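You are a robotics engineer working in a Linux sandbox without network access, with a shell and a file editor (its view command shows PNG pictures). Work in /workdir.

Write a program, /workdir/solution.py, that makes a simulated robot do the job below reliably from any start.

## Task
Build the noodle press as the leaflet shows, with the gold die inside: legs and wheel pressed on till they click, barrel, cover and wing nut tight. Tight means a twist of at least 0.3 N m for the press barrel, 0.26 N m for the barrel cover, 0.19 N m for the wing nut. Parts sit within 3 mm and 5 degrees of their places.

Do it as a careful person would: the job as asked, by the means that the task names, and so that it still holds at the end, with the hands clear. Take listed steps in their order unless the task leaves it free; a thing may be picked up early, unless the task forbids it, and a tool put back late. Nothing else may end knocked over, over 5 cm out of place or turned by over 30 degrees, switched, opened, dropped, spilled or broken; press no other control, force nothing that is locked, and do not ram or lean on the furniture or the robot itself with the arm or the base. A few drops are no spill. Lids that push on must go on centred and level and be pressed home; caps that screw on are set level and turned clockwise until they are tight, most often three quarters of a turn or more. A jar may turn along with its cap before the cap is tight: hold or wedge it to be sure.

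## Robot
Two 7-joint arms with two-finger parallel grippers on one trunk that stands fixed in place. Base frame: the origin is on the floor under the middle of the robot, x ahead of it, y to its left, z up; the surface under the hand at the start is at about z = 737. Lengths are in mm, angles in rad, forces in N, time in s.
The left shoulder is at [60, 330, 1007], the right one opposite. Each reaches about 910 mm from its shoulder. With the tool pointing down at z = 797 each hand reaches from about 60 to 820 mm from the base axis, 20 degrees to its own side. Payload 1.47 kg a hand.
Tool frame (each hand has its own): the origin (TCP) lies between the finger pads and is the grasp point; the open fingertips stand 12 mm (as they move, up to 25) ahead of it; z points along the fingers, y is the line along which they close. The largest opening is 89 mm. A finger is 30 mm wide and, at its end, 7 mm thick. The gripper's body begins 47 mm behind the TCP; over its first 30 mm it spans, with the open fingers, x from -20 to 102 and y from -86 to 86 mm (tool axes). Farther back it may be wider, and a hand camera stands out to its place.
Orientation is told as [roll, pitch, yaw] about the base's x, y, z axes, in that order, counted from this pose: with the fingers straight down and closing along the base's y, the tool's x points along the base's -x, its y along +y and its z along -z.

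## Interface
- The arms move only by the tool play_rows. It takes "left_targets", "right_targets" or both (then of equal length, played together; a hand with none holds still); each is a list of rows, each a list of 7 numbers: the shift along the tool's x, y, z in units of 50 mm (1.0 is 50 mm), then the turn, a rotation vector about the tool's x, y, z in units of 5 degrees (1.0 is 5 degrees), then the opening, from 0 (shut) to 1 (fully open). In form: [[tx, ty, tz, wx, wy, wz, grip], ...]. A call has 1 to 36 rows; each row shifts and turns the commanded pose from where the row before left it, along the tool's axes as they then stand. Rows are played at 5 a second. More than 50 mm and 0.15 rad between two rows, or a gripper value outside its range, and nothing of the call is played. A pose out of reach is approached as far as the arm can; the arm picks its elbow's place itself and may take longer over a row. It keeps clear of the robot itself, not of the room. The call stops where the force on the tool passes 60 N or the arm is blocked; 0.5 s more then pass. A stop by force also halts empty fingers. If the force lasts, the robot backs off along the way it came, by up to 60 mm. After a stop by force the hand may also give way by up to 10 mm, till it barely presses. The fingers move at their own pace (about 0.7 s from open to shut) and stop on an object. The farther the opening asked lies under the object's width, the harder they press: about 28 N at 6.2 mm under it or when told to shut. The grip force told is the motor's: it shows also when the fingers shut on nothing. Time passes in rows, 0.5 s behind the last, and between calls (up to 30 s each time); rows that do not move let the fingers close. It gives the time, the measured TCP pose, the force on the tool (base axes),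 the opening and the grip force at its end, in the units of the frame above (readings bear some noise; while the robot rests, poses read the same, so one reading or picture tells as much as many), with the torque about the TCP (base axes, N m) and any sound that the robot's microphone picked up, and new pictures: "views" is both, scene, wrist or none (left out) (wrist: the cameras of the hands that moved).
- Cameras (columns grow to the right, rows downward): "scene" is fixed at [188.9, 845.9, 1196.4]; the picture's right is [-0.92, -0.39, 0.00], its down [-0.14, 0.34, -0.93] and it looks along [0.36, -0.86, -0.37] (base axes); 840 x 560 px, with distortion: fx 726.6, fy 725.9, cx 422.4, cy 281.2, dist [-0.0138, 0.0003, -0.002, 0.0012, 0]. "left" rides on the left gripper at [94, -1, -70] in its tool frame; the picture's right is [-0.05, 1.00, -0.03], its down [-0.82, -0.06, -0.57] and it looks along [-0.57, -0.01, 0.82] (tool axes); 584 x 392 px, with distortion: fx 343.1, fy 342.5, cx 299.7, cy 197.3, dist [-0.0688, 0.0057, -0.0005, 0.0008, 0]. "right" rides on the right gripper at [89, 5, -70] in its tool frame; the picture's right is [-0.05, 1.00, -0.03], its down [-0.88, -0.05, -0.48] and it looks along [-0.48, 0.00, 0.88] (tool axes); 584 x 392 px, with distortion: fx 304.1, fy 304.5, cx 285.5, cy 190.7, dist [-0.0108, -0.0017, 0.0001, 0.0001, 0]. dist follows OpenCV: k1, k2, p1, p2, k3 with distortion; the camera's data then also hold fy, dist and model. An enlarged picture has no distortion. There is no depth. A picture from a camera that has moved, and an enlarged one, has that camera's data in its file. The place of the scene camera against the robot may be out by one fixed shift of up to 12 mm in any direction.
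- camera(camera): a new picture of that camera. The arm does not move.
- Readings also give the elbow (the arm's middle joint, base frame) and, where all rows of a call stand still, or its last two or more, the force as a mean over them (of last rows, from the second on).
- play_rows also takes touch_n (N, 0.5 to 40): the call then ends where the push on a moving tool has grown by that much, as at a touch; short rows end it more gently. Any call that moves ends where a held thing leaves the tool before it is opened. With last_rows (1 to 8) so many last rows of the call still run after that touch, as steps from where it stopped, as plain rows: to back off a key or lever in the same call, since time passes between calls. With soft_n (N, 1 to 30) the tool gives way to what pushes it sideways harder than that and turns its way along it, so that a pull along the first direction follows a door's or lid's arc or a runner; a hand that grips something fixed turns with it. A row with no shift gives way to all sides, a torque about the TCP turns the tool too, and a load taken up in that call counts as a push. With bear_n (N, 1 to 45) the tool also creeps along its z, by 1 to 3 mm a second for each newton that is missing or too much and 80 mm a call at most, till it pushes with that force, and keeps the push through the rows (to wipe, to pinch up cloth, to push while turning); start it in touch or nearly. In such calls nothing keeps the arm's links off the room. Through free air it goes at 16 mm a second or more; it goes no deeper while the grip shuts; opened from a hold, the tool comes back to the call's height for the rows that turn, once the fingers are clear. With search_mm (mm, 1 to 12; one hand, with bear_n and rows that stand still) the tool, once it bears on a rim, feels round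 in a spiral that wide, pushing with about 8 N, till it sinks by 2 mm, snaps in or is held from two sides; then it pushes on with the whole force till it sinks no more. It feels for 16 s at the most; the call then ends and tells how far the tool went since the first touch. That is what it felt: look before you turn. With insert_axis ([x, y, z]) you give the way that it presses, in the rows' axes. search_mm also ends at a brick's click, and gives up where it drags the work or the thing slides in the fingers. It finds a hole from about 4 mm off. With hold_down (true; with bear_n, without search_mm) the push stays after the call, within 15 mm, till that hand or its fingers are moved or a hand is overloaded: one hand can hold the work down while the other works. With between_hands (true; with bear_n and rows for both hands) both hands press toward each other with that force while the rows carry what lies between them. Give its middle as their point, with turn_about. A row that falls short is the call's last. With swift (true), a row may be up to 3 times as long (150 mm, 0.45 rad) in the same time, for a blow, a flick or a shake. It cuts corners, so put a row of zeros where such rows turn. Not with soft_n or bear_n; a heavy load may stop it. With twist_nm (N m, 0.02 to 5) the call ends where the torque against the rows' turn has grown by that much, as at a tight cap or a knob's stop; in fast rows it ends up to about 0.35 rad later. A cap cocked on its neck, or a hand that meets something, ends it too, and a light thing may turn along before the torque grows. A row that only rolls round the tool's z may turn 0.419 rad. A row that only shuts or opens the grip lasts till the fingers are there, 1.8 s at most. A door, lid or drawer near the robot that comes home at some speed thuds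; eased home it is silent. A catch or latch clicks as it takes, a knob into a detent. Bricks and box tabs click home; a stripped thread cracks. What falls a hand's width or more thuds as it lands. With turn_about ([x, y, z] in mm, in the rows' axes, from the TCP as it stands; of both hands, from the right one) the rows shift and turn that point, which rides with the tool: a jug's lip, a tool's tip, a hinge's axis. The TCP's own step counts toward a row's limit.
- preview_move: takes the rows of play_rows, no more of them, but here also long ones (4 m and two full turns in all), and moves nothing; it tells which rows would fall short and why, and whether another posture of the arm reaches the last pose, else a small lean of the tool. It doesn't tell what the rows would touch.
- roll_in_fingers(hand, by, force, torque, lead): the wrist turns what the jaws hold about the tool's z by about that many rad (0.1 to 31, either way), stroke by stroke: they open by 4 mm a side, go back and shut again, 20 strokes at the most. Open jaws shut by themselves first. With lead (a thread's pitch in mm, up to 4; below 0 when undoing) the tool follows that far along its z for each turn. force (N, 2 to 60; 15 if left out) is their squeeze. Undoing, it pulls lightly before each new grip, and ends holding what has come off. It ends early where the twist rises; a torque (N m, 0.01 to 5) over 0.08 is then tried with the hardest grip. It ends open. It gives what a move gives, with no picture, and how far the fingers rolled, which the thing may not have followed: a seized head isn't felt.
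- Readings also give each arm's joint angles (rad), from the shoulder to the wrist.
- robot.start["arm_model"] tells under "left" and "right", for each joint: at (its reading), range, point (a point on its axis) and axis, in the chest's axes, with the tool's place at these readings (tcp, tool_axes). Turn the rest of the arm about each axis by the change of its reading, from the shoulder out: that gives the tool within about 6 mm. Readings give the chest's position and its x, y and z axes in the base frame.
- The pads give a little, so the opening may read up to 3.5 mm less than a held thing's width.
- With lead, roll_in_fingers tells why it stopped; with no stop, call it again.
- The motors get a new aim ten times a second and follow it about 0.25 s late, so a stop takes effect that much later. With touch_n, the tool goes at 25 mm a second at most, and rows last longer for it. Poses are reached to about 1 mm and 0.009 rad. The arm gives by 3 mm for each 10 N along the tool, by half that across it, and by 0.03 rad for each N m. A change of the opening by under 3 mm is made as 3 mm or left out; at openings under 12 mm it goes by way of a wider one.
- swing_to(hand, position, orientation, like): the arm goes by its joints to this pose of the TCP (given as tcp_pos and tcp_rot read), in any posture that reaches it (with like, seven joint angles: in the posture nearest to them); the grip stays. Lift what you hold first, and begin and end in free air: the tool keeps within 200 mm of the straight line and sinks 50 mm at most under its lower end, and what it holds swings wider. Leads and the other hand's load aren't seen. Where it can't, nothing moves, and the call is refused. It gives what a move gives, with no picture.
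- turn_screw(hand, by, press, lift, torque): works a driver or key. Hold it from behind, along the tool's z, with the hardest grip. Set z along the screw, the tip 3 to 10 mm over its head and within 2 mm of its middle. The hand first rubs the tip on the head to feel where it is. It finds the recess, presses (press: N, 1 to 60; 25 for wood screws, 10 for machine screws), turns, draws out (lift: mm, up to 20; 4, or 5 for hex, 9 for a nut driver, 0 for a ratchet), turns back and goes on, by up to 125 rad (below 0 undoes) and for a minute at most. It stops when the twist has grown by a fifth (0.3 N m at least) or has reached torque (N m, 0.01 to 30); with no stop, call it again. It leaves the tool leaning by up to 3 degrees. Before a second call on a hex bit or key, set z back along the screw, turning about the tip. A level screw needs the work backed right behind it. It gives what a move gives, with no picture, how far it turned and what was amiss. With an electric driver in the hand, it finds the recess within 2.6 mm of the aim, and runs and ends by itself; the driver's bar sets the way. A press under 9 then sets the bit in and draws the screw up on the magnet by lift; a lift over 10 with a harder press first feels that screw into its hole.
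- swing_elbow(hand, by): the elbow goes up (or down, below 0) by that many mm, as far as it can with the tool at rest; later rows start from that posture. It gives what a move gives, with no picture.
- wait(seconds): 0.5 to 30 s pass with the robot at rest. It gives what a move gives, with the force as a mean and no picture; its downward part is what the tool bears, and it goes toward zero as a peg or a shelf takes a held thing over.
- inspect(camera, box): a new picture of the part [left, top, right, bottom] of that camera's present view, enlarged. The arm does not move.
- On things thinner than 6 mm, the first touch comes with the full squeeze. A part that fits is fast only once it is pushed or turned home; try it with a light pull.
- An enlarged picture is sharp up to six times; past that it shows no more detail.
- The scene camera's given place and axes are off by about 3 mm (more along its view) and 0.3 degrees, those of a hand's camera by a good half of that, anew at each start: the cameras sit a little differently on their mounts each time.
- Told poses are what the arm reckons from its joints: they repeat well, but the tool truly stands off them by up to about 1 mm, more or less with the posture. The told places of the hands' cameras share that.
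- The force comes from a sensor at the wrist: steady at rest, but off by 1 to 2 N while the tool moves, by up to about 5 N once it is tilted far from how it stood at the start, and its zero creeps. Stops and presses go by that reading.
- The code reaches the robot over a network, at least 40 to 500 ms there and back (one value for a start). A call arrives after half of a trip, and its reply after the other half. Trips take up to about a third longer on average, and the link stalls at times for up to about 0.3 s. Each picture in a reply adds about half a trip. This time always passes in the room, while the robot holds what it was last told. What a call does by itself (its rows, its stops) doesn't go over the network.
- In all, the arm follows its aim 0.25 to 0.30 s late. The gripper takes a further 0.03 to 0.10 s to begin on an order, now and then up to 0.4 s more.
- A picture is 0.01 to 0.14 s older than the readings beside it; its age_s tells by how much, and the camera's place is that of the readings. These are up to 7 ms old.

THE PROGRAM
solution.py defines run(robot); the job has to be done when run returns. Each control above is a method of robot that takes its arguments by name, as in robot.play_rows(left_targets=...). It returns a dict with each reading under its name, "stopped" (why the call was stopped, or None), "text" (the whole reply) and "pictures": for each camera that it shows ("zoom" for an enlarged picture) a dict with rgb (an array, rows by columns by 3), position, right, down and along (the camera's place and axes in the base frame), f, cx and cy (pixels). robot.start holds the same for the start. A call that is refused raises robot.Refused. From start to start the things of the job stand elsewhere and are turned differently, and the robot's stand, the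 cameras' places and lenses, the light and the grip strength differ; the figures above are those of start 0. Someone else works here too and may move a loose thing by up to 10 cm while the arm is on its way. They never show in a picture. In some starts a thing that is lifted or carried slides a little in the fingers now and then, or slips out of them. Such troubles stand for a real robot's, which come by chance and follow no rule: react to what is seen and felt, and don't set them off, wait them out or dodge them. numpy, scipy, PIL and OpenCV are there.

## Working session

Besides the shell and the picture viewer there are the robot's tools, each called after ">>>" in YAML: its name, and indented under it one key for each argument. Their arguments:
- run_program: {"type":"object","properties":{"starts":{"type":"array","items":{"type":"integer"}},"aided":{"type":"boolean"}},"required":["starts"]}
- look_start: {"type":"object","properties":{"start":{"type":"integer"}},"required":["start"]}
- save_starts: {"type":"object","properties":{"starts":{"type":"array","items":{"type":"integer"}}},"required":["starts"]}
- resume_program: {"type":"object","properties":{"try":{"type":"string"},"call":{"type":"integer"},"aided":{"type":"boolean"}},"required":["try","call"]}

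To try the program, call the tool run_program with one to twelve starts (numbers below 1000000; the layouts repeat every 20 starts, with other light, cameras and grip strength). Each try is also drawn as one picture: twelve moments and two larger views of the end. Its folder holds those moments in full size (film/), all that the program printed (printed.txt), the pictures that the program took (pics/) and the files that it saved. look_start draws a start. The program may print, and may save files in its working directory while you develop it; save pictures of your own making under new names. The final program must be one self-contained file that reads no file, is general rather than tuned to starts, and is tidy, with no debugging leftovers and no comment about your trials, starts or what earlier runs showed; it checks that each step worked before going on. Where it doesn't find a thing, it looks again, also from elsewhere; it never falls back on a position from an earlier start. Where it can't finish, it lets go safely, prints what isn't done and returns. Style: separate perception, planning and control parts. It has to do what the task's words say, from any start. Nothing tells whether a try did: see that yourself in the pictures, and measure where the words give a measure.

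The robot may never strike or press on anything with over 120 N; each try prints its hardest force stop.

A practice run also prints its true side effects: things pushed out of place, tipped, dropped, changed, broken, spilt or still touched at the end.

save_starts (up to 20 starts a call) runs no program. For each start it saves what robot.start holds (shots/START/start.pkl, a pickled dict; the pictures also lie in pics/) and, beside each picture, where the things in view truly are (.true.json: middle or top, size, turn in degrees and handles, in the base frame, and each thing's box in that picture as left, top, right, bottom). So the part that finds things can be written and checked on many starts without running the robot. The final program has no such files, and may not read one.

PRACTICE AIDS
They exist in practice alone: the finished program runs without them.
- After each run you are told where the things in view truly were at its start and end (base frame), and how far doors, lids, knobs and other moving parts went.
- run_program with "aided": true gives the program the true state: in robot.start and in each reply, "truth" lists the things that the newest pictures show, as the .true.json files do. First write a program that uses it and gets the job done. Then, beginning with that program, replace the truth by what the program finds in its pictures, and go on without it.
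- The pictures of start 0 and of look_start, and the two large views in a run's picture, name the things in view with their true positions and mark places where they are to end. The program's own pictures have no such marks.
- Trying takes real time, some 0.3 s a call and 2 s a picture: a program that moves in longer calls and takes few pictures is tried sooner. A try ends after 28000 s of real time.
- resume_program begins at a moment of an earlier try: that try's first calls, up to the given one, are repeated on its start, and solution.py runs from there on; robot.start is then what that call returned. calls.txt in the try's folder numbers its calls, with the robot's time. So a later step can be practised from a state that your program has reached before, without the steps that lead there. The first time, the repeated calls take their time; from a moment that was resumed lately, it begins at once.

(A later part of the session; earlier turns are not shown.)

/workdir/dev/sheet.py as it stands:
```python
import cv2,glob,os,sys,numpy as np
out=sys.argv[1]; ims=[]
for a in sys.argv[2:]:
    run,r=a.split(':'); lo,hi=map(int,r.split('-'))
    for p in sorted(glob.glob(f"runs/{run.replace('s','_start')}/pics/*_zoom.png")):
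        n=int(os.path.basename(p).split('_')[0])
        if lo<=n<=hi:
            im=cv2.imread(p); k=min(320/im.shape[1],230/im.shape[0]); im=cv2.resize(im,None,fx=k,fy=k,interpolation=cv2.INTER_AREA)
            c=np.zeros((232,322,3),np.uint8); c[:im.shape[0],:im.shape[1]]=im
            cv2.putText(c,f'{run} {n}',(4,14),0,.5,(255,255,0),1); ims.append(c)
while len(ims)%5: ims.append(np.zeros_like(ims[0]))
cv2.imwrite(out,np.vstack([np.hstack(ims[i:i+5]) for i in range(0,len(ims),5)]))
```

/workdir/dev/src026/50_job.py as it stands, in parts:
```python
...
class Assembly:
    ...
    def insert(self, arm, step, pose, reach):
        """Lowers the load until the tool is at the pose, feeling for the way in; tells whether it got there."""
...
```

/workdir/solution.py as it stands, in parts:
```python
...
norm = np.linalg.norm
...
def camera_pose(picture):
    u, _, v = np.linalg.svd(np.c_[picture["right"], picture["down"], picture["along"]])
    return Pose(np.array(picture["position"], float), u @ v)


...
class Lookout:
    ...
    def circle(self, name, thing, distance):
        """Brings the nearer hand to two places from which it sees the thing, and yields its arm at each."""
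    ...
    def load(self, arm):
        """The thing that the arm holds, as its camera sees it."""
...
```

>>> run_program:
  starts: [305,308,311,312,313,315,316,318,323,330,341,354]
  aided: false

```text
start 305: the program ran to its end; ended at 1313 s after 715 calls; force stops 0; side effects: none; picture: runs/027_start305/film.png
truly, at the start (base frame, mm): catch bowl middle [499.0, 404.0, 761.0], turned -124.0 degrees; collar plate middle [660.0, 244.0, 765.0], turned 43.0 degrees; gold noodle die middle [532.0, -186.0, 757.0], turned -87.0 degrees; sealing ring middle [594.0, 364.0, 755.0], turned -87.0 degrees; press piston middle [707.0, -241.0, 807.0], turned -59.0 degrees; washer middle [621.0, -206.0, 753.0], turned -106.0 degrees; white noodle die middle [526.0, -126.0, 757.0], turned 121.0 degrees; black noodle die middle [535.0, -259.0, 757.0], turned -87.0 degrees; press leg middle [510.0, 292.0, 786.0], turned -9.0 degrees; press leg middle [512.0, 243.0, 786.0], turned -87.0 degrees; press leg middle [492.0, 195.0, 783.0], turned -74.0 degrees; press leg middle [516.0, 146.0, 786.0], turned 46.0 degrees; press barrel middle [730.0, -173.0, 787.0], turned -132.0 degrees; barrel cover middle [736.0, -312.0, 756.0], turned 132.0 degrees; hand wheel middle [633.0, -290.0, 754.0], turned 106.0 degrees; wing nut middle [463.0, -17.0, 742.0], turned -2.0 degrees
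truly, at the end (base frame, mm): catch bowl middle [660.0, 40.0, 775.0], turned -162.0 degrees; collar plate middle [660.0, 39.0, 826.0], turned 2.0 degrees; sealing ring middle [660.0, 40.0, 840.0], turned -64.0 degrees; press piston middle [660.0, 39.0, 907.0], turned -107.0 degrees; washer middle [660.0, 39.0, 954.0], turned 160.0 degrees; white noodle die middle [629.0, -55.0, 763.0], turned -157.0 degrees; black noodle die middle [699.0, -51.0, 763.0], turned -65.0 degrees; press leg middle [708.0, -5.0, 786.0], turned -150.0 degrees; press leg middle [610.0, 84.0, 786.0], turned -119.0 degrees; press leg middle [615.0, -9.0, 786.0], turned -88.0 degrees; press leg middle [704.0, 89.0, 786.0], turned 114.0 degrees; press barrel middle [660.0, 39.0, 867.0], turned -94.0 degrees; barrel cover middle [660.0, 39.0, 911.0], turned 168.0 degrees; hand wheel middle [660.0, 39.0, 942.0], turned -122.0 degrees; wing nut middle [660.0, 39.0, 966.0], turned 23.0 degrees

start 308: the program ran to its end; ended at 1452 s after 707 calls; force stops 0; side effects: none; picture: runs/027_start308/film.png
truly, at the start (base frame, mm): catch bowl middle [687.0, 290.0, 755.0], turned 180.0 degrees; collar plate middle [578.0, 82.0, 763.0], turned -18.0 degrees; gold noodle die middle [482.0, -315.0, 756.0], turned -85.0 degrees; sealing ring middle [521.0, 210.0, 754.0], turned -85.0 degrees; press piston middle [721.0, -398.0, 803.0], turned 6.0 degrees; washer middle [567.0, -331.0, 752.0], turned 99.0 degrees; white noodle die middle [486.0, -238.0, 756.0], turned 2.0 degrees; black noodle die middle [484.0, -396.0, 756.0], turned 44.0 degrees; press leg middle [443.0, 138.0, 783.0], turned -25.0 degrees; press leg middle [447.0, 92.0, 783.0], turned 110.0 degrees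; press leg middle [451.0, 46.0, 783.0], turned -116.0 degrees; press leg middle [455.0, 0.0, 783.0], turned -85.0 degrees; press barrel middle [652.0, -290.0, 784.0], turned -56.0 degrees; barrel cover middle [660.0, -429.0, 755.0], turned 112.0 degrees; hand wheel middle [589.0, -396.0, 753.0], turned 125.0 degrees; wing nut middle [591.0, -272.0, 750.0], turned 129.0 degrees
truly, at the end (base frame, mm): catch bowl middle [595.0, -96.0, 772.0], turned 49.0 degrees; collar plate middle [594.0, -96.0, 821.0], turned 5.0 degrees; gold noodle die middle [594.0, -96.0, 832.0], turned -64.0 degrees; sealing ring middle [594.0, -95.0, 834.0], turned -54.0 degrees; press piston middle [593.0, -96.0, 898.0], turned 71.0 degrees; washer middle [593.0, -96.0, 943.0], turned 175.0 degrees; white noodle die middle [569.0, -186.0, 761.0], turned -11.0 degrees; black noodle die middle [635.0, -181.0, 761.0], turned -22.0 degrees; press leg middle [554.0, -144.0, 783.0], turned -59.0 degrees; press leg middle [546.0, -55.0, 783.0], turned 35.0 degrees; press leg middle [635.0, -47.0, 783.0], turned -144.0 degrees; press leg middle [642.0, -136.0, 783.0], turned 167.0 degrees; press barrel middle [594.0, -96.0, 860.0], turned 127.0 degrees; barrel cover middle [594.0, -96.0, 902.0], turned 107.0 degrees; hand wheel middle [593.0, -96.0, 931.0], turned 154.0 degrees; wing nut middle [593.0, -96.0, 954.0], turned -143.0 degrees

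start 311: the program ran to its end; ended at 1386 s after 667 calls; force stops 0; side effects: none; picture: runs/027_start311/film.png
truly, at the start (base frame, mm): catch bowl middle [643.0, 331.0, 754.0], turned 107.0 degrees; collar plate middle [555.0, 154.0, 762.0], turned 12.0 degrees; gold noodle die middle [447.0, -280.0, 755.0], turned -84.0 degrees; sealing ring middle [474.0, 252.0, 752.0], turned -84.0 degrees; press piston middle [619.0, -296.0, 802.0], turned 118.0 degrees; washer middle [534.0, -294.0, 750.0], turned 102.0 degrees; white noodle die middle [439.0, -210.0, 755.0], turned -84.0 degrees; black noodle die middle [455.0, -350.0, 755.0], turned -84.0 degrees; press leg middle [397.0, 178.0, 782.0], turned -84.0 degrees; press leg middle [402.0, 131.0, 782.0], turned 46.0 degrees; press leg middle [387.0, 72.0, 779.0], turned -8.0 degrees; press leg middle [412.0, 37.0, 782.0], turned -84.0 degrees; press barrel middle [611.0, -229.0, 770.0], turned 167.0 degrees; barrel cover middle [663.0, -392.0, 754.0], turned -136.0 degrees; hand wheel middle [547.0, -398.0, 752.0], turned 130.0 degrees; wing nut middle [365.0, -114.0, 742.0], turned -116.0 degrees
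truly, at the end (base frame, mm): catch bowl middle [556.0, -55.0, 771.0], turned 113.0 degrees; collar plate middle [557.0, -55.0, 821.0], turned 6.0 degrees; sealing ring middle [557.0, -56.0, 834.0], turned -63.0 degrees; press piston middle [557.0, -55.0, 898.0], turned 150.0 degrees; washer middle [557.0, -55.0, 944.0], turned 119.0 degrees; white noodle die middle [533.0, -148.0, 760.0], turned -52.0 degrees; black noodle die middle [600.0, -142.0, 760.0], turned -19.0 degrees; press leg middle [516.0, -105.0, 782.0], turned -94.0 degrees; press leg middle [596.0, -6.0, 782.0], turned 19.0 degrees; press leg middle [507.0, -16.0, 782.0], turned -88.0 degrees; press leg middle [606.0, -96.0, 782.0], turned 145.0 degrees; press barrel middle [557.0, -55.0, 860.0], turned -139.0 degrees; barrel cover middle [557.0, -55.0, 902.0], turned -12.0 degrees; hand wheel middle [557.0, -55.0, 932.0], turned 179.0 degrees; wing nut middle [557.0, -55.0, 956.0], turned -124.0 degrees

start 312: the program ran to its end; ended at 1351 s after 731 calls; force stops 0; side effects: none; picture: runs/027_start312/film.png
truly, at the start (base frame, mm): catch bowl middle [683.0, 196.0, 777.0], turned -164.0 degrees; collar plate middle [619.0, 51.0, 781.0], turned 121.0 degrees; gold noodle die middle [468.0, -356.0, 773.0], turned -87.0 degrees; sealing ring middle [528.0, 199.0, 771.0], turned -87.0 degrees; press piston middle [718.0, -388.0, 823.0], turned -90.0 degrees; washer middle [558.0, -376.0, 769.0], turned -98.0 degrees; white noodle die middle [464.0, -283.0, 773.0], turned -87.0 degrees; black noodle die middle [472.0, -430.0, 773.0], turned -87.0 degrees; press leg middle [443.0, 125.0, 802.0], turned 131.0 degrees; press leg middle [445.0, 76.0, 802.0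], turned -87.0 degrees; press leg middle [448.0, 27.0, 802.0], turned 13.0 degrees; press leg middle [450.0, -22.0, 802.0], turned 65.0 degrees; press barrel middle [671.0, -303.0, 789.0], turned 174.0 degrees; barrel cover middle [706.0, -473.0, 772.0], turned 7.0 degrees; hand wheel middle [540.0, -477.0, 770.0], turned -79.0 degrees; wing nut middle [421.0, -197.0, 767.0], turned 97.0 degrees
truly, at the end (base frame, mm): catch bowl middle [594.0, -127.0, 791.0], turned 130.0 degrees; collar plate middle [594.0, -128.0, 842.0], turned 93.0 degrees; sealing ring middle [594.0, -129.0, 856.0], turned -176.0 degrees; press piston middle [594.0, -128.0, 924.0], turned -14.0 degrees; washer middle [593.0, -128.0, 972.0], turned 0.0 degrees; white noodle die middle [564.0, -224.0, 779.0], turned -68.0 degrees; black noodle die middle [634.0, -220.0, 779.0], turned -127.0 degrees; press leg middle [639.0, -78.0, 802.0], turned 96.0 degrees; press leg middle [545.0, -83.0, 802.0], turned -164.0 degrees; press leg middle [550.0, -177.0, 802.0], turned -21.0 degrees; press leg middle [644.0, -172.0, 802.0], turned -36.0 degrees; press barrel middle [594.0, -128.0, 884.0], turned -132.0 degrees; barrel cover middle [594.0, -128.0, 928.0], turned 136.0 degrees; hand wheel middle [594.0, -128.0, 959.0], turned -49.0 degrees; wing nut middle [594.0, -128.0, 984.0], turned 54.0 degrees

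start 313: the program ran to its end; ended at 1492 s after 730 calls; force stops 0; side effects: none; picture: runs/027_start313/film.png
truly, at the start (base frame, mm): catch bowl middle [548.0, 267.0, 772.0], turned -79.0 degrees; collar plate middle [491.0, 120.0, 776.0], turned 177.0 degrees; gold noodle die middle [380.0, -291.0, 768.0], turned -87.0 degrees; sealing ring middle [442.0, 247.0, 766.0], turned -87.0 degrees; press piston middle [583.0, -325.0, 817.0], turned 124.0 degrees; washer middle [467.0, -311.0, 764.0], turned -104.0 degrees; white noodle die middle [377.0, -219.0, 768.0], turned -87.0 degrees; black noodle die middle [387.0, -353.0, 768.0], turned 40.0 degrees; press leg middle [331.0, 183.0, 793.0], turned -30.0 degrees; press leg middle [361.0, 129.0, 796.0], turned -142.0 degrees; press leg middle [363.0, 81.0, 796.0], turned 29.0 degrees; press leg middle [365.0, 34.0, 796.0], turned 154.0 degrees; press barrel middle [533.0, -258.0, 784.0], turned 69.0 degrees; barrel cover middle [612.0, -426.0, 767.0], turned 65.0 degrees; hand wheel middle [471.0, -413.0, 765.0], turned -13.0 degrees; wing nut middle [329.0, -165.0, 762.0], turned -74.0 degrees
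truly, at the end (base frame, mm): catch bowl middle [505.0, -69.0, 785.0], turned -64.0 degrees; collar plate middle [505.0, -70.0, 835.0], turned -178.0 degrees; sealing ring middle [505.0, -70.0, 848.0], turned -161.0 degrees; press piston middle [505.0, -70.0, 914.0], turned 155.0 degrees; washer middle [505.0, -69.0, 961.0], turned -3.0 degrees; white noodle die middle [474.0, -162.0, 774.0], turned -42.0 degrees; black noodle die middle [543.0, -160.0, 774.0], turned 123.0 degrees; press leg middle [548.0, -22.0, 796.0], turned -66.0 degrees; press leg middle [461.0, -118.0, 796.0], turned -177.0 degrees; press leg middle [457.0, -26.0, 796.0], turned -56.0 degrees; press leg middle [552.0, -114.0, 796.0], turned 49.0 degrees; press barrel middle [505.0, -70.0, 875.0], turned 173.0 degrees; barrel cover middle [505.0, -70.0, 918.0], turned -143.0 degrees; hand wheel middle [505.0, -70.0, 949.0], turned 36.0 degrees; wing nut middle [505.0, -70.0, 972.0], turned -119.0 degrees; napkin middle [602.0, 446.0, 761.0], its own corners [[633.0, 489.0, 764.0], [697.0, 367.0, 754.0], [549.0, 387.0, 746.0], [506.0, 530.0, 746.0]], 25% lying open

start 315: the program ran to its end; ended at 1334 s after 691 calls; force stops 0; side effects: none; picture: runs/027_start315/film.png
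truly, at the start (base frame, mm): catch bowl middle [584.0, 221.0, 772.0], turned -63.0 degrees; collar plate middle [553.0, 94.0, 776.0], turned -159.0 degrees; gold noodle die middle [415.0, -331.0, 768.0], turned -88.0 degrees; sealing ring middle [483.0, 217.0, 765.0], turned -88.0 degrees; press piston middle [613.0, -373.0, 817.0], turned -137.0 degrees; washer middle [504.0, -352.0, 763.0], turned -77.0 degrees; white noodle die middle [413.0, -258.0, 768.0], turned -88.0 degrees; black noodle die middle [418.0, -404.0, 768.0], turned -88.0 degrees; press leg middle [398.0, 146.0, 796.0], turned -88.0 degrees; press leg middle [400.0, 97.0, 796.0], turned -88.0 degrees; press leg middle [402.0, 48.0, 796.0], turned 167.0 degrees; press leg middle [403.0, 0.0, 796.0], turned 138.0 degrees; press barrel middle [580.0, -306.0, 797.0], turned -85.0 degrees; barrel cover middle [612.0, -436.0, 767.0], turned -86.0 degrees; hand wheel middle [520.0, -439.0, 765.0], turned -91.0 degrees; wing nut middle [360.0, -267.0, 755.0], turned 91.0 degrees
truly, at the end (base frame, mm): catch bowl middle [544.0, -107.0, 785.0], turned -64.0 degrees; collar plate middle [545.0, -106.0, 836.0], turned -178.0 degrees; sealing ring middle [545.0, -106.0, 850.0], turned -82.0 degrees; press piston middle [545.0, -106.0, 917.0], turned -98.0 degrees; washer middle [545.0, -106.0, 964.0], turned 8.0 degrees; white noodle die middle [513.0, -202.0, 774.0], turned -44.0 degrees; press leg middle [593.0, -152.0, 797.0], turned 171.0 degrees; press leg middle [496.0, -62.0, 797.0], turned -161.0 degrees; press leg middle [499.0, -155.0, 797.0], turned 122.0 degrees; press leg middle [589.0, -59.0, 797.0], turned 120.0 degrees; press barrel middle [545.0, -106.0, 877.0], turned -7.0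 degrees; barrel cover middle [545.0, -106.0, 921.0], turned 159.0 degrees; hand wheel middle [545.0, -106.0, 952.0], turned -44.0 degrees; wing nut middle [545.0, -106.0, 976.0], turned -116.0 degrees

start 316: the program ran to its end; ended at 1275 s after 696 calls; force stops 0; side effects: none; picture: runs/027_start316/film.png
truly, at the start (base frame, mm): catch bowl middle [526.0, -520.0, 768.0], turned -83.0 degrees; collar plate middle [611.0, 56.0, 772.0], turned 137.0 degrees; gold noodle die middle [445.0, -375.0, 764.0], turned -90.0 degrees; sealing ring middle [533.0, 180.0, 762.0], turned -90.0 degrees; press piston middle [701.0, -442.0, 815.0], turned -59.0 degrees; washer middle [534.0, -400.0, 760.0], turned 98.0 degrees; white noodle die middle [445.0, -301.0, 764.0], turned -90.0 degrees; black noodle die middle [447.0, -440.0, 764.0], turned -95.0 degrees; press leg middle [444.0, 110.0, 793.0], turned -71.0 degrees; press leg middle [444.0, 61.0, 793.0], turned 4.0 degrees; press leg middle [418.0, 9.0, 790.0], turned 100.0 degrees; press leg middle [444.0, -38.0, 793.0], turned -16.0 degrees; press barrel middle [636.0, -347.0, 780.0], turned -95.0 degrees; barrel cover middle [630.0, -488.0, 763.0], turned -92.0 degrees; hand wheel middle [411.0, 177.0, 761.0], turned 156.0 degrees; wing nut middle [430.0, -242.0, 758.0], turned 176.0 degrees
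truly, at the end (base frame, mm): catch bowl middle [583.0, -152.0, 782.0], turned -53.0 degrees; collar plate middle [582.0, -152.0, 834.0], turned 90.0 degrees; sealing ring middle [582.0, -151.0, 848.0], turned -96.0 degrees; press piston middle [582.0, -152.0, 916.0], turned 43.0 degrees; washer middle [582.0, -152.0, 964.0], turned 81.0 degrees; white noodle die middle [548.0, -247.0, 770.0], turned -81.0 degrees; press leg middle [631.0, -199.0, 793.0], turned -175.0 degrees; press leg middle [536.0, -199.0, 793.0], turned -8.0 degrees; press leg middle [536.0, -104.0, 793.0], turned 104.0 degrees; press leg middle [631.0, -104.0, 793.0], turned -75.0 degrees; press barrel middle [582.0, -152.0, 875.0], turned 113.0 degrees; barrel cover middle [582.0, -152.0, 920.0], turned 5.0 degrees; hand wheel middle [582.0, -152.0, 952.0], turned 128.0 degrees; wing nut middle [582.0, -152.0, 976.0], turned 134.0 degrees

start 318: the program ran to its end; ended at 1312 s after 683 calls; force stops 0; side effects: none; picture: runs/027_start318/film.png
truly, at the start (base frame, mm): catch bowl middle [351.0, 322.0, 762.0], turned -10.0 degrees; collar plate middle [535.0, 169.0, 766.0], turned -63.0 degrees; gold noodle die middle [378.0, -204.0, 758.0], turned -103.0 degrees; sealing ring middle [479.0, 320.0, 756.0], turned -92.0 degrees; press piston middle [556.0, -278.0, 806.0], turned 139.0 degrees; washer middle [455.0, -225.0, 754.0], turned -101.0 degrees; white noodle die middle [375.0, -128.0, 758.0], turned -92.0 degrees; black noodle die middle [369.0, -268.0, 758.0], turned -92.0 degrees; press leg middle [367.0, 263.0, 783.0], turned -12.0 degrees; press leg middle [390.0, 212.0, 786.0], turned 9.0 degrees; press leg middle [388.0, 165.0, 786.0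], turned 78.0 degrees; press leg middle [386.0, 119.0, 786.0], turned 146.0 degrees; press barrel middle [521.0, -190.0, 774.0], turned -164.0 degrees; barrel cover middle [585.0, -339.0, 757.0], turned 42.0 degrees; hand wheel middle [459.0, -309.0, 755.0], turned 38.0 degrees; wing nut middle [458.0, -164.0, 758.0], turned -92.0 degrees
truly, at the end (base frame, mm): catch bowl middle [511.0, 3.0, 775.0], turned -157.0 degrees; collar plate middle [511.0, 3.0, 824.0], turned -92.0 degrees; sealing ring middle [511.0, 3.0, 837.0], turned 179.0 degrees; press piston middle [512.0, 3.0, 901.0], turned 173.0 degrees; washer middle [512.0, 2.0, 946.0], turned -124.0 degrees; white noodle die middle [476.0, -85.0, 764.0], turned -55.0 degrees; press leg middle [555.0, -42.0, 786.0], turned -126.0 degrees; press leg middle [465.0, -41.0, 786.0], turned -15.0 degrees; press leg middle [467.0, 49.0, 786.0], turned 132.0 degrees; press leg middle [557.0, 47.0, 786.0], turned 118.0 degrees; press barrel middle [511.0, 3.0, 863.0], turned 121.0 degrees; barrel cover middle [511.0, 3.0, 905.0], turned -3.0 degrees; hand wheel middle [512.0, 3.0, 935.0], turned 67.0 degrees; wing nut middle [512.0, 3.0, 958.0], turned -136.0 degrees
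solution.py:507: RuntimeWarning: overflow encountered in multiply
  maps.append(np.minimum(4 * cv2.distanceTransform(free, cv2.DIST_L2, 3), 255).astype(np.uint8))

start 323: the program ran to its end; ended at 1398 s after 728 calls; force stops 0; side effects: none; picture: runs/027_start323/film.png
truly, at the start (base frame, mm): catch bowl middle [559.0, -432.0, 777.0], turned -101.0 degrees; collar plate middle [619.0, 58.0, 781.0], turned -125.0 degrees; gold noodle die middle [475.0, -342.0, 773.0], turned -86.0 degrees; sealing ring middle [527.0, 207.0, 771.0], turned -86.0 degrees; press piston middle [666.0, -391.0, 822.0], turned -111.0 degrees; washer middle [564.0, -360.0, 769.0], turned -72.0 degrees; white noodle die middle [471.0, -269.0, 773.0], turned -86.0 degrees; black noodle die middle [480.0, -414.0, 773.0], turned -86.0 degrees; press leg middle [444.0, 134.0, 802.0], turned -29.0 degrees; press leg middle [447.0, 85.0, 802.0], turned 115.0 degrees; press leg middle [450.0, 37.0, 802.0], turned 64.0 degrees; press leg middle [431.0, -8.0, 799.0], turned -12.0 degrees; press barrel middle [638.0, -299.0, 802.0], turned 82.0 degrees; barrel cover middle [666.0, -463.0, 772.0], turned -171.0 degrees; hand wheel middle [628.0, 209.0, 770.0], turned -109.0 degrees; wing nut middle [417.0, -121.0, 767.0], turned 171.0 degrees
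truly, at the end (base frame, mm): collar plate middle [599.0, -113.0, 841.0], turned -177.0 degrees; sealing ring middle [599.0, -113.0, 855.0], turned -87.0 degrees; press piston middle [599.0, -113.0, 922.0], turned -75.0 degrees; washer middle [598.0, -113.0, 969.0], turned -69.0 degrees; white noodle die middle [569.0, -209.0, 779.0], turned -46.0 degrees; black noodle die middle [639.0, -205.0, 779.0], turned -42.0 degrees; press leg middle [555.0, -163.0, 802.0], turned -44.0 degrees; press leg middle [642.0, -64.0, 802.0], turned 72.0 degrees; press leg middle [648.0, -157.0, 802.0], turned -32.0 degrees; press leg middle [549.0, -70.0, 802.0], turned -6.0 degrees; press barrel middle [599.0, -113.0, 882.0], turned -94.0 degrees; barrel cover middle [599.0, -113.0, 926.0], turned 86.0 degrees; hand wheel middle [599.0, -113.0, 957.0], turned -32.0 degrees; wing nut middle [599.0, -113.0, 981.0], turned -154.0 degrees

start 330: the program ran to its end; ended at 1606 s after 762 calls; force stops 0; side effects: none; picture: runs/027_start330/film.png
truly, at the start (base frame, mm): catch bowl middle [751.0, 284.0, 763.0], turned -5.0 degrees; collar plate middle [717.0, 133.0, 767.0], turned -76.0 degrees; gold noodle die middle [562.0, -282.0, 759.0], turned -87.0 degrees; sealing ring middle [621.0, 273.0, 757.0], turned -87.0 degrees; press piston middle [720.0, -318.0, 809.0], turned -4.0 degrees; washer middle [651.0, -302.0, 754.0], turned 113.0 degrees; white noodle die middle [558.0, -208.0, 759.0], turned -87.0 degrees; black noodle die middle [566.0, -355.0, 759.0], turned -87.0 degrees; press leg middle [536.0, 200.0, 788.0], turned 41.0 degrees; press leg middle [539.0, 150.0, 788.0], turned -87.0 degrees; press leg middle [541.0, 101.0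, 788.0], turned -16.0 degrees; press leg middle [544.0, 52.0, 788.0], turned -87.0 degrees; press barrel middle [726.0, -248.0, 788.0], turned 120.0 degrees; barrel cover middle [787.0, -397.0, 758.0], turned -115.0 degrees; hand wheel middle [634.0, -407.0, 756.0], turned 50.0 degrees; wing nut middle [517.0, -49.0, 753.0], turned 98.0 degrees
truly, at the end (base frame, mm): catch bowl middle [688.0, -54.0, 777.0], turned 15.0 degrees; collar plate middle [688.0, -54.0, 828.0], turned -88.0 degrees; sealing ring middle [689.0, -54.0, 842.0], turned -4.0 degrees; press piston middle [687.0, -53.0, 909.0], turned 67.0 degrees; washer middle [688.0, -53.0, 957.0], turned 56.0 degrees; white noodle die middle [657.0, -149.0, 765.0], turned -69.0 degrees; black noodle die middle [728.0, -146.0, 765.0], turned -34.0 degrees; press leg middle [643.0, -103.0, 788.0], turned 31.0 degrees; press leg middle [639.0, -9.0, 788.0], turned -155.0 degrees; press leg middle [738.0, -98.0, 788.0], turned -66.0 degrees; press leg middle [733.0, -4.0, 788.0], turned -168.0 degrees; press barrel middle [688.0, -54.0, 869.0], turned 55.0 degrees; barrel cover middle [688.0, -54.0, 914.0], turned 171.0 degrees; hand wheel middle [687.0, -53.0, 945.0], turned 175.0 degrees; wing nut middle [687.0, -53.0, 969.0], turned -131.0 degrees

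start 341: the program ran to its end; ended at 1319 s after 647 calls; force stops 0; side effects: none; picture: runs/027_start341/film.png
truly, at the start (base frame, mm): catch bowl middle [744.0, 137.0, 752.0], turned 135.0 degrees; collar plate middle [607.0, -33.0, 761.0], turned -131.0 degrees; gold noodle die middle [445.0, -400.0, 753.0], turned -94.0 degrees; sealing ring middle [561.0, 115.0, 751.0], turned -94.0 degrees; press piston middle [621.0, -480.0, 801.0], turned -97.0 degrees; washer middle [527.0, -428.0, 749.0], turned 77.0 degrees; white noodle die middle [459.0, -323.0, 753.0], turned -158.0 degrees; black noodle die middle [441.0, -469.0, 753.0], turned -94.0 degrees; press leg middle [453.0, 52.0, 778.0], turned -96.0 degrees; press leg middle [471.0, 9.0, 781.0], turned 113.0 degrees; press leg middle [448.0, -26.0, 778.0], turned 115.0 degrees; press leg middle [465.0, -84.0, 781.0], turned 130.0 degrees; press barrel middle [626.0, -400.0, 781.0], turned -124.0 degrees; barrel cover middle [682.0, -582.0, 749.0], turned 95.0 degrees; hand wheel middle [514.0, -557.0, 751.0], turned -36.0 degrees; wing nut middle [557.0, -365.0, 748.0], turned 14.0 degrees
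truly, at the end (base frame, mm): catch bowl middle [591.0, -198.0, 770.0], turned 76.0 degrees; collar plate middle [590.0, -199.0, 819.0], turned 176.0 degrees; sealing ring middle [591.0, -200.0, 832.0], turned -178.0 degrees; press piston middle [590.0, -200.0, 896.0], turned -67.0 degrees; washer middle [590.0, -200.0, 941.0], turned 132.0 degrees; white noodle die middle [550.0, -285.0, 759.0], turned 176.0 degrees; black noodle die middle [617.0, -289.0, 759.0], turned -85.0 degrees; press leg middle [549.0, -151.0, 781.0], turned 174.0 degrees; press leg middle [543.0, -240.0, 781.0], turned 59.0 degrees; press leg middle [638.0, -157.0, 781.0], turned 100.0 degrees; press leg middle [632.0, -247.0, 781.0], turned 26.0 degrees; press barrel middle [590.0, -199.0, 858.0], turned 57.0 degrees; barrel cover middle [590.0, -199.0, 900.0], turned 61.0 degrees; hand wheel middle [590.0, -200.0, 929.0], turned 0.0 degrees; wing nut middle [590.0, -200.0, 952.0], turned -149.0 degrees

start 354: the program ran to its end; ended at 1524 s after 707 calls; force stops 0; side effects: none; picture: runs/027_start354/film.png
truly, at the start (base frame, mm): catch bowl middle [590.0, 365.0, 757.0], turned 53.0 degrees; collar plate middle [576.0, 238.0, 761.0], turned 26.0 degrees; gold noodle die middle [475.0, -163.0, 753.0], turned -84.0 degrees; sealing ring middle [507.0, 366.0, 751.0], turned -84.0 degrees; press piston middle [653.0, -224.0, 801.0], turned -98.0 degrees; washer middle [561.0, -178.0, 749.0], turned 96.0 degrees; white noodle die middle [468.0, -94.0, 753.0], turned -84.0 degrees; black noodle die middle [482.0, -233.0, 753.0], turned -84.0 degrees; press leg middle [430.0, 293.0, 781.0], turned 157.0 degrees; press leg middle [434.0, 246.0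, 781.0], turned -84.0 degrees; press leg middle [439.0, 200.0, 781.0], turned 70.0 degrees; press leg middle [443.0, 153.0, 781.0], turned 28.0 degrees; press barrel middle [678.0, -119.0, 768.0], turned 166.0 degrees; barrel cover middle [739.0, -289.0, 749.0], turned 36.0 degrees; hand wheel middle [566.0, -248.0, 750.0], turned 73.0 degrees; wing nut middle [563.0, -149.0, 748.0], turned 27.0 degrees
truly, at the end (base frame, mm): catch bowl middle [580.0, 59.0, 770.0], turned 19.0 degrees; collar plate middle [579.0, 60.0, 819.0], turned 1.0 degrees; sealing ring middle [580.0, 60.0, 832.0], turned -134.0 degrees; press piston middle [579.0, 60.0, 896.0], turned -70.0 degrees; washer middle [580.0, 60.0, 942.0], turned 21.0 degrees; white noodle die middle [549.0, -30.0, 759.0], turned -55.0 degrees; black noodle die middle [615.0, -28.0, 759.0], turned -81.0 degrees; press leg middle [623.0, 106.0, 781.0], turned 136.0 degrees; press leg middle [534.0, 104.0, 781.0], turned -174.0 degrees; press leg middle [536.0, 14.0, 781.0], turned 40.0 degrees; press leg middle [626.0, 16.0, 781.0], turned -77.0 degrees; press barrel middle [579.0, 60.0, 858.0], turned -134.0 degrees; barrel cover middle [579.0, 60.0, 900.0], turned -130.0 degrees; hand wheel middle [579.0, 60.0, 930.0], turned 100.0 degrees; wing nut middle [579.0, 60.0, 953.0], turned 145.0 degrees
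```

```bash
cd /workdir; cp solution.py dev/solution_run027.py; for d in runs/027_*; do echo "$d: [$(cat $d/printed.txt | head -c 100)]"; done; cat > dev/retry.py <<'EOF'
"""retry.py RUN: finds the two pictures of locate_press, and wide searches"""
import json,glob,sys,os,pickle,numpy as np
for d in sorted(glob.glob(f'runs/{sys.argv[1]}_*')):
    s=int(d.split('start')[1]); e=pickle.load(open(f'dev/scene{s%20}.pkl','rb'))['base']; mid=e[1]+e[2]@np.array([24,0,-4])
    js=sorted(glob.glob(d+'/pics/*_zoom.json'),key=lambda p:int(os.path.basename(p).split('_')[0])); N=[int(os.path.basename(p).split('_')[0]) for p in js]
    hit=[]
    for k,p in enumerate(js):
        j=json.load(open(p)); hit.append(k>42 and abs(np.linalg.norm(mid-j['position'])-380)<14 and j['f']<520)
    print(s,len(js),'retries',[(N[k],N[k+1]) for k in range(len(js)-1) if hit[k] and hit[k+1]],'scans',[N[k] for k in range(44,len(js)-8) if N[k+8]-N[k]==8])
EOF
python dev/retry.py 026; echo; python dev/retry.py 027
cat > dev/late.py <<'EOF'
import json,glob,os,cv2,numpy as np
def late(run,items,out):
    ims=[]
    for s,c,w,z in items:
        a=2*np.arctan2(29.9,79.7); R=np.array([[np.cos(a),-np.sin(a)],[np.sin(a),np.cos(a)]])
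        b=np.r_[c+R@np.subtract(w,c),z]; n=0
        for p in sorted(glob.glob(f'runs/{run}_start{s}/pics/*_zoom.json'))[::-1]:
            j=json.load(open(p)); d=b-j['position']; q=d@j['along']; u=j['cx']+j['f']*(d@j['right'])/q; v=j['cy']+j['f']*(d@j['down'])/q
            im=cv2.imread(p[:-4]+'png')
            if q>0 and 5<u<im.shape[1]-5 and 5<v<im.shape[0]-5:
                cv2.circle(im,(int(u),int(v)),int(26*j['f']/q),(0,255,0),1)
                k=min(400/im.shape[1],270/im.shape[0]); im=cv2.resize(im,None,fx=k,fy=k); cc=np.zeros((272,402,3),np.uint8); cc[:im.shape[0],:im.shape[1]]=im
                cv2.putText(cc,f'{s} {os.path.basename(p)[:3]}',(4,14),0,.5,(255,255,0),1); ims.append(cc); n+=1
                if n==3: break
    cv2.imwrite(out,np.vstack([np.hstack(ims[i:i+3]) for i in range(0,len(ims),3)]))
EOF
PYTHONPATH=dev python -c "
from late import *
late('027',[(315,(545,-106),(513,-202),779),(316,(582,-152),(548,-247),775),(318,(511,3),(476,-85),769)],'pics/c.png')"
```

```text
runs/027_start305: []
runs/027_start308: []
runs/027_start311: []
runs/027_start312: []
runs/027_start313: []
runs/027_start315: []
runs/027_start316: []
runs/027_start318: [solution.py:507: RuntimeWarning: overflow encountered in multiply
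  maps.append(np.minimum(4 * cv2.d]
runs/027_start323: []
runs/027_start330: []
runs/027_start341: []
runs/027_start354: []
200 179 retries [] scans []
201 204 retries [(337, 339)] scans [345, 355]
202 178 retries [] scans []
203 212 retries [(315, 317), (507, 509)] scans [516, 526]
204 173 retries [] scans []
206 182 retries [] scans []
207 204 retries [(583, 585)] scans [591, 601]
209 182 retries [(570, 572)] scans []
210 179 retries [] scans []
214 178 retries [] scans []
217 179 retries [] scans []
219 175 retries [] scans []

305 179 retries [] scans []
308 200 retries [(360, 362)] scans [369, 379]
311 172 retries [] scans []
312 204 retries [(526, 528)] scans [534, 545]
313 206 retries [(133, 135)] scans [145, 155]
315 185 retries [(131, 133)] scans []
316 180 retries [] scans []
318 197 retries [] scans [565, 575]
323 208 retries [(459, 461)] scans [467, 477]
330 190 retries [(610, 613)] scans []
341 178 retries [] scans []
354 178 retries [] scans []Traceback (most recent call last):
  File "<string>", line 2, in <module>
    from late import *
  File "/workdir/dev/late.py", line 1, in <module>
    import json,glob,os,cv2,numpy as np
ModuleNotFoundError: No module named 'cv2'
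```

View /workdir/pics/c.png

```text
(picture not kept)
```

```bash
cd /workdir && python -c "
import sys; sys.path.insert(0,'dev')
from late import *
late('027',[(315,(545,-106),(513,-202),779),(316,(582,-152),(548,-247),775),(318,(511,3),(476,-85),769)],'pics/c.png')"
python dev/sheet.py pics/a.png 027s308:345-368 027s308:389-394 027s312:515-533 027s312:555-558 027s313:122-144 027s313:165-168 027s315:120-142
python dev/sheet.py pics/b.png 027s318:556-564 027s318:585-590 027s323:446-466 027s323:473-474 027s323:487-490 027s330:590-620 027s323:305-318
python - <<'EOF'
import pickle,numpy as np
e=pickle.load(open('dev/scene14.pkl','rb'))['base']; print('base at start, layout 14',e[1].round(1),np.degrees(np.arctan2(e[2][1,0],e[2][0,0])).round(1))
EOF
```

```text
base at start, layout 14 [584.6  58.7 752.6] -84.4
```

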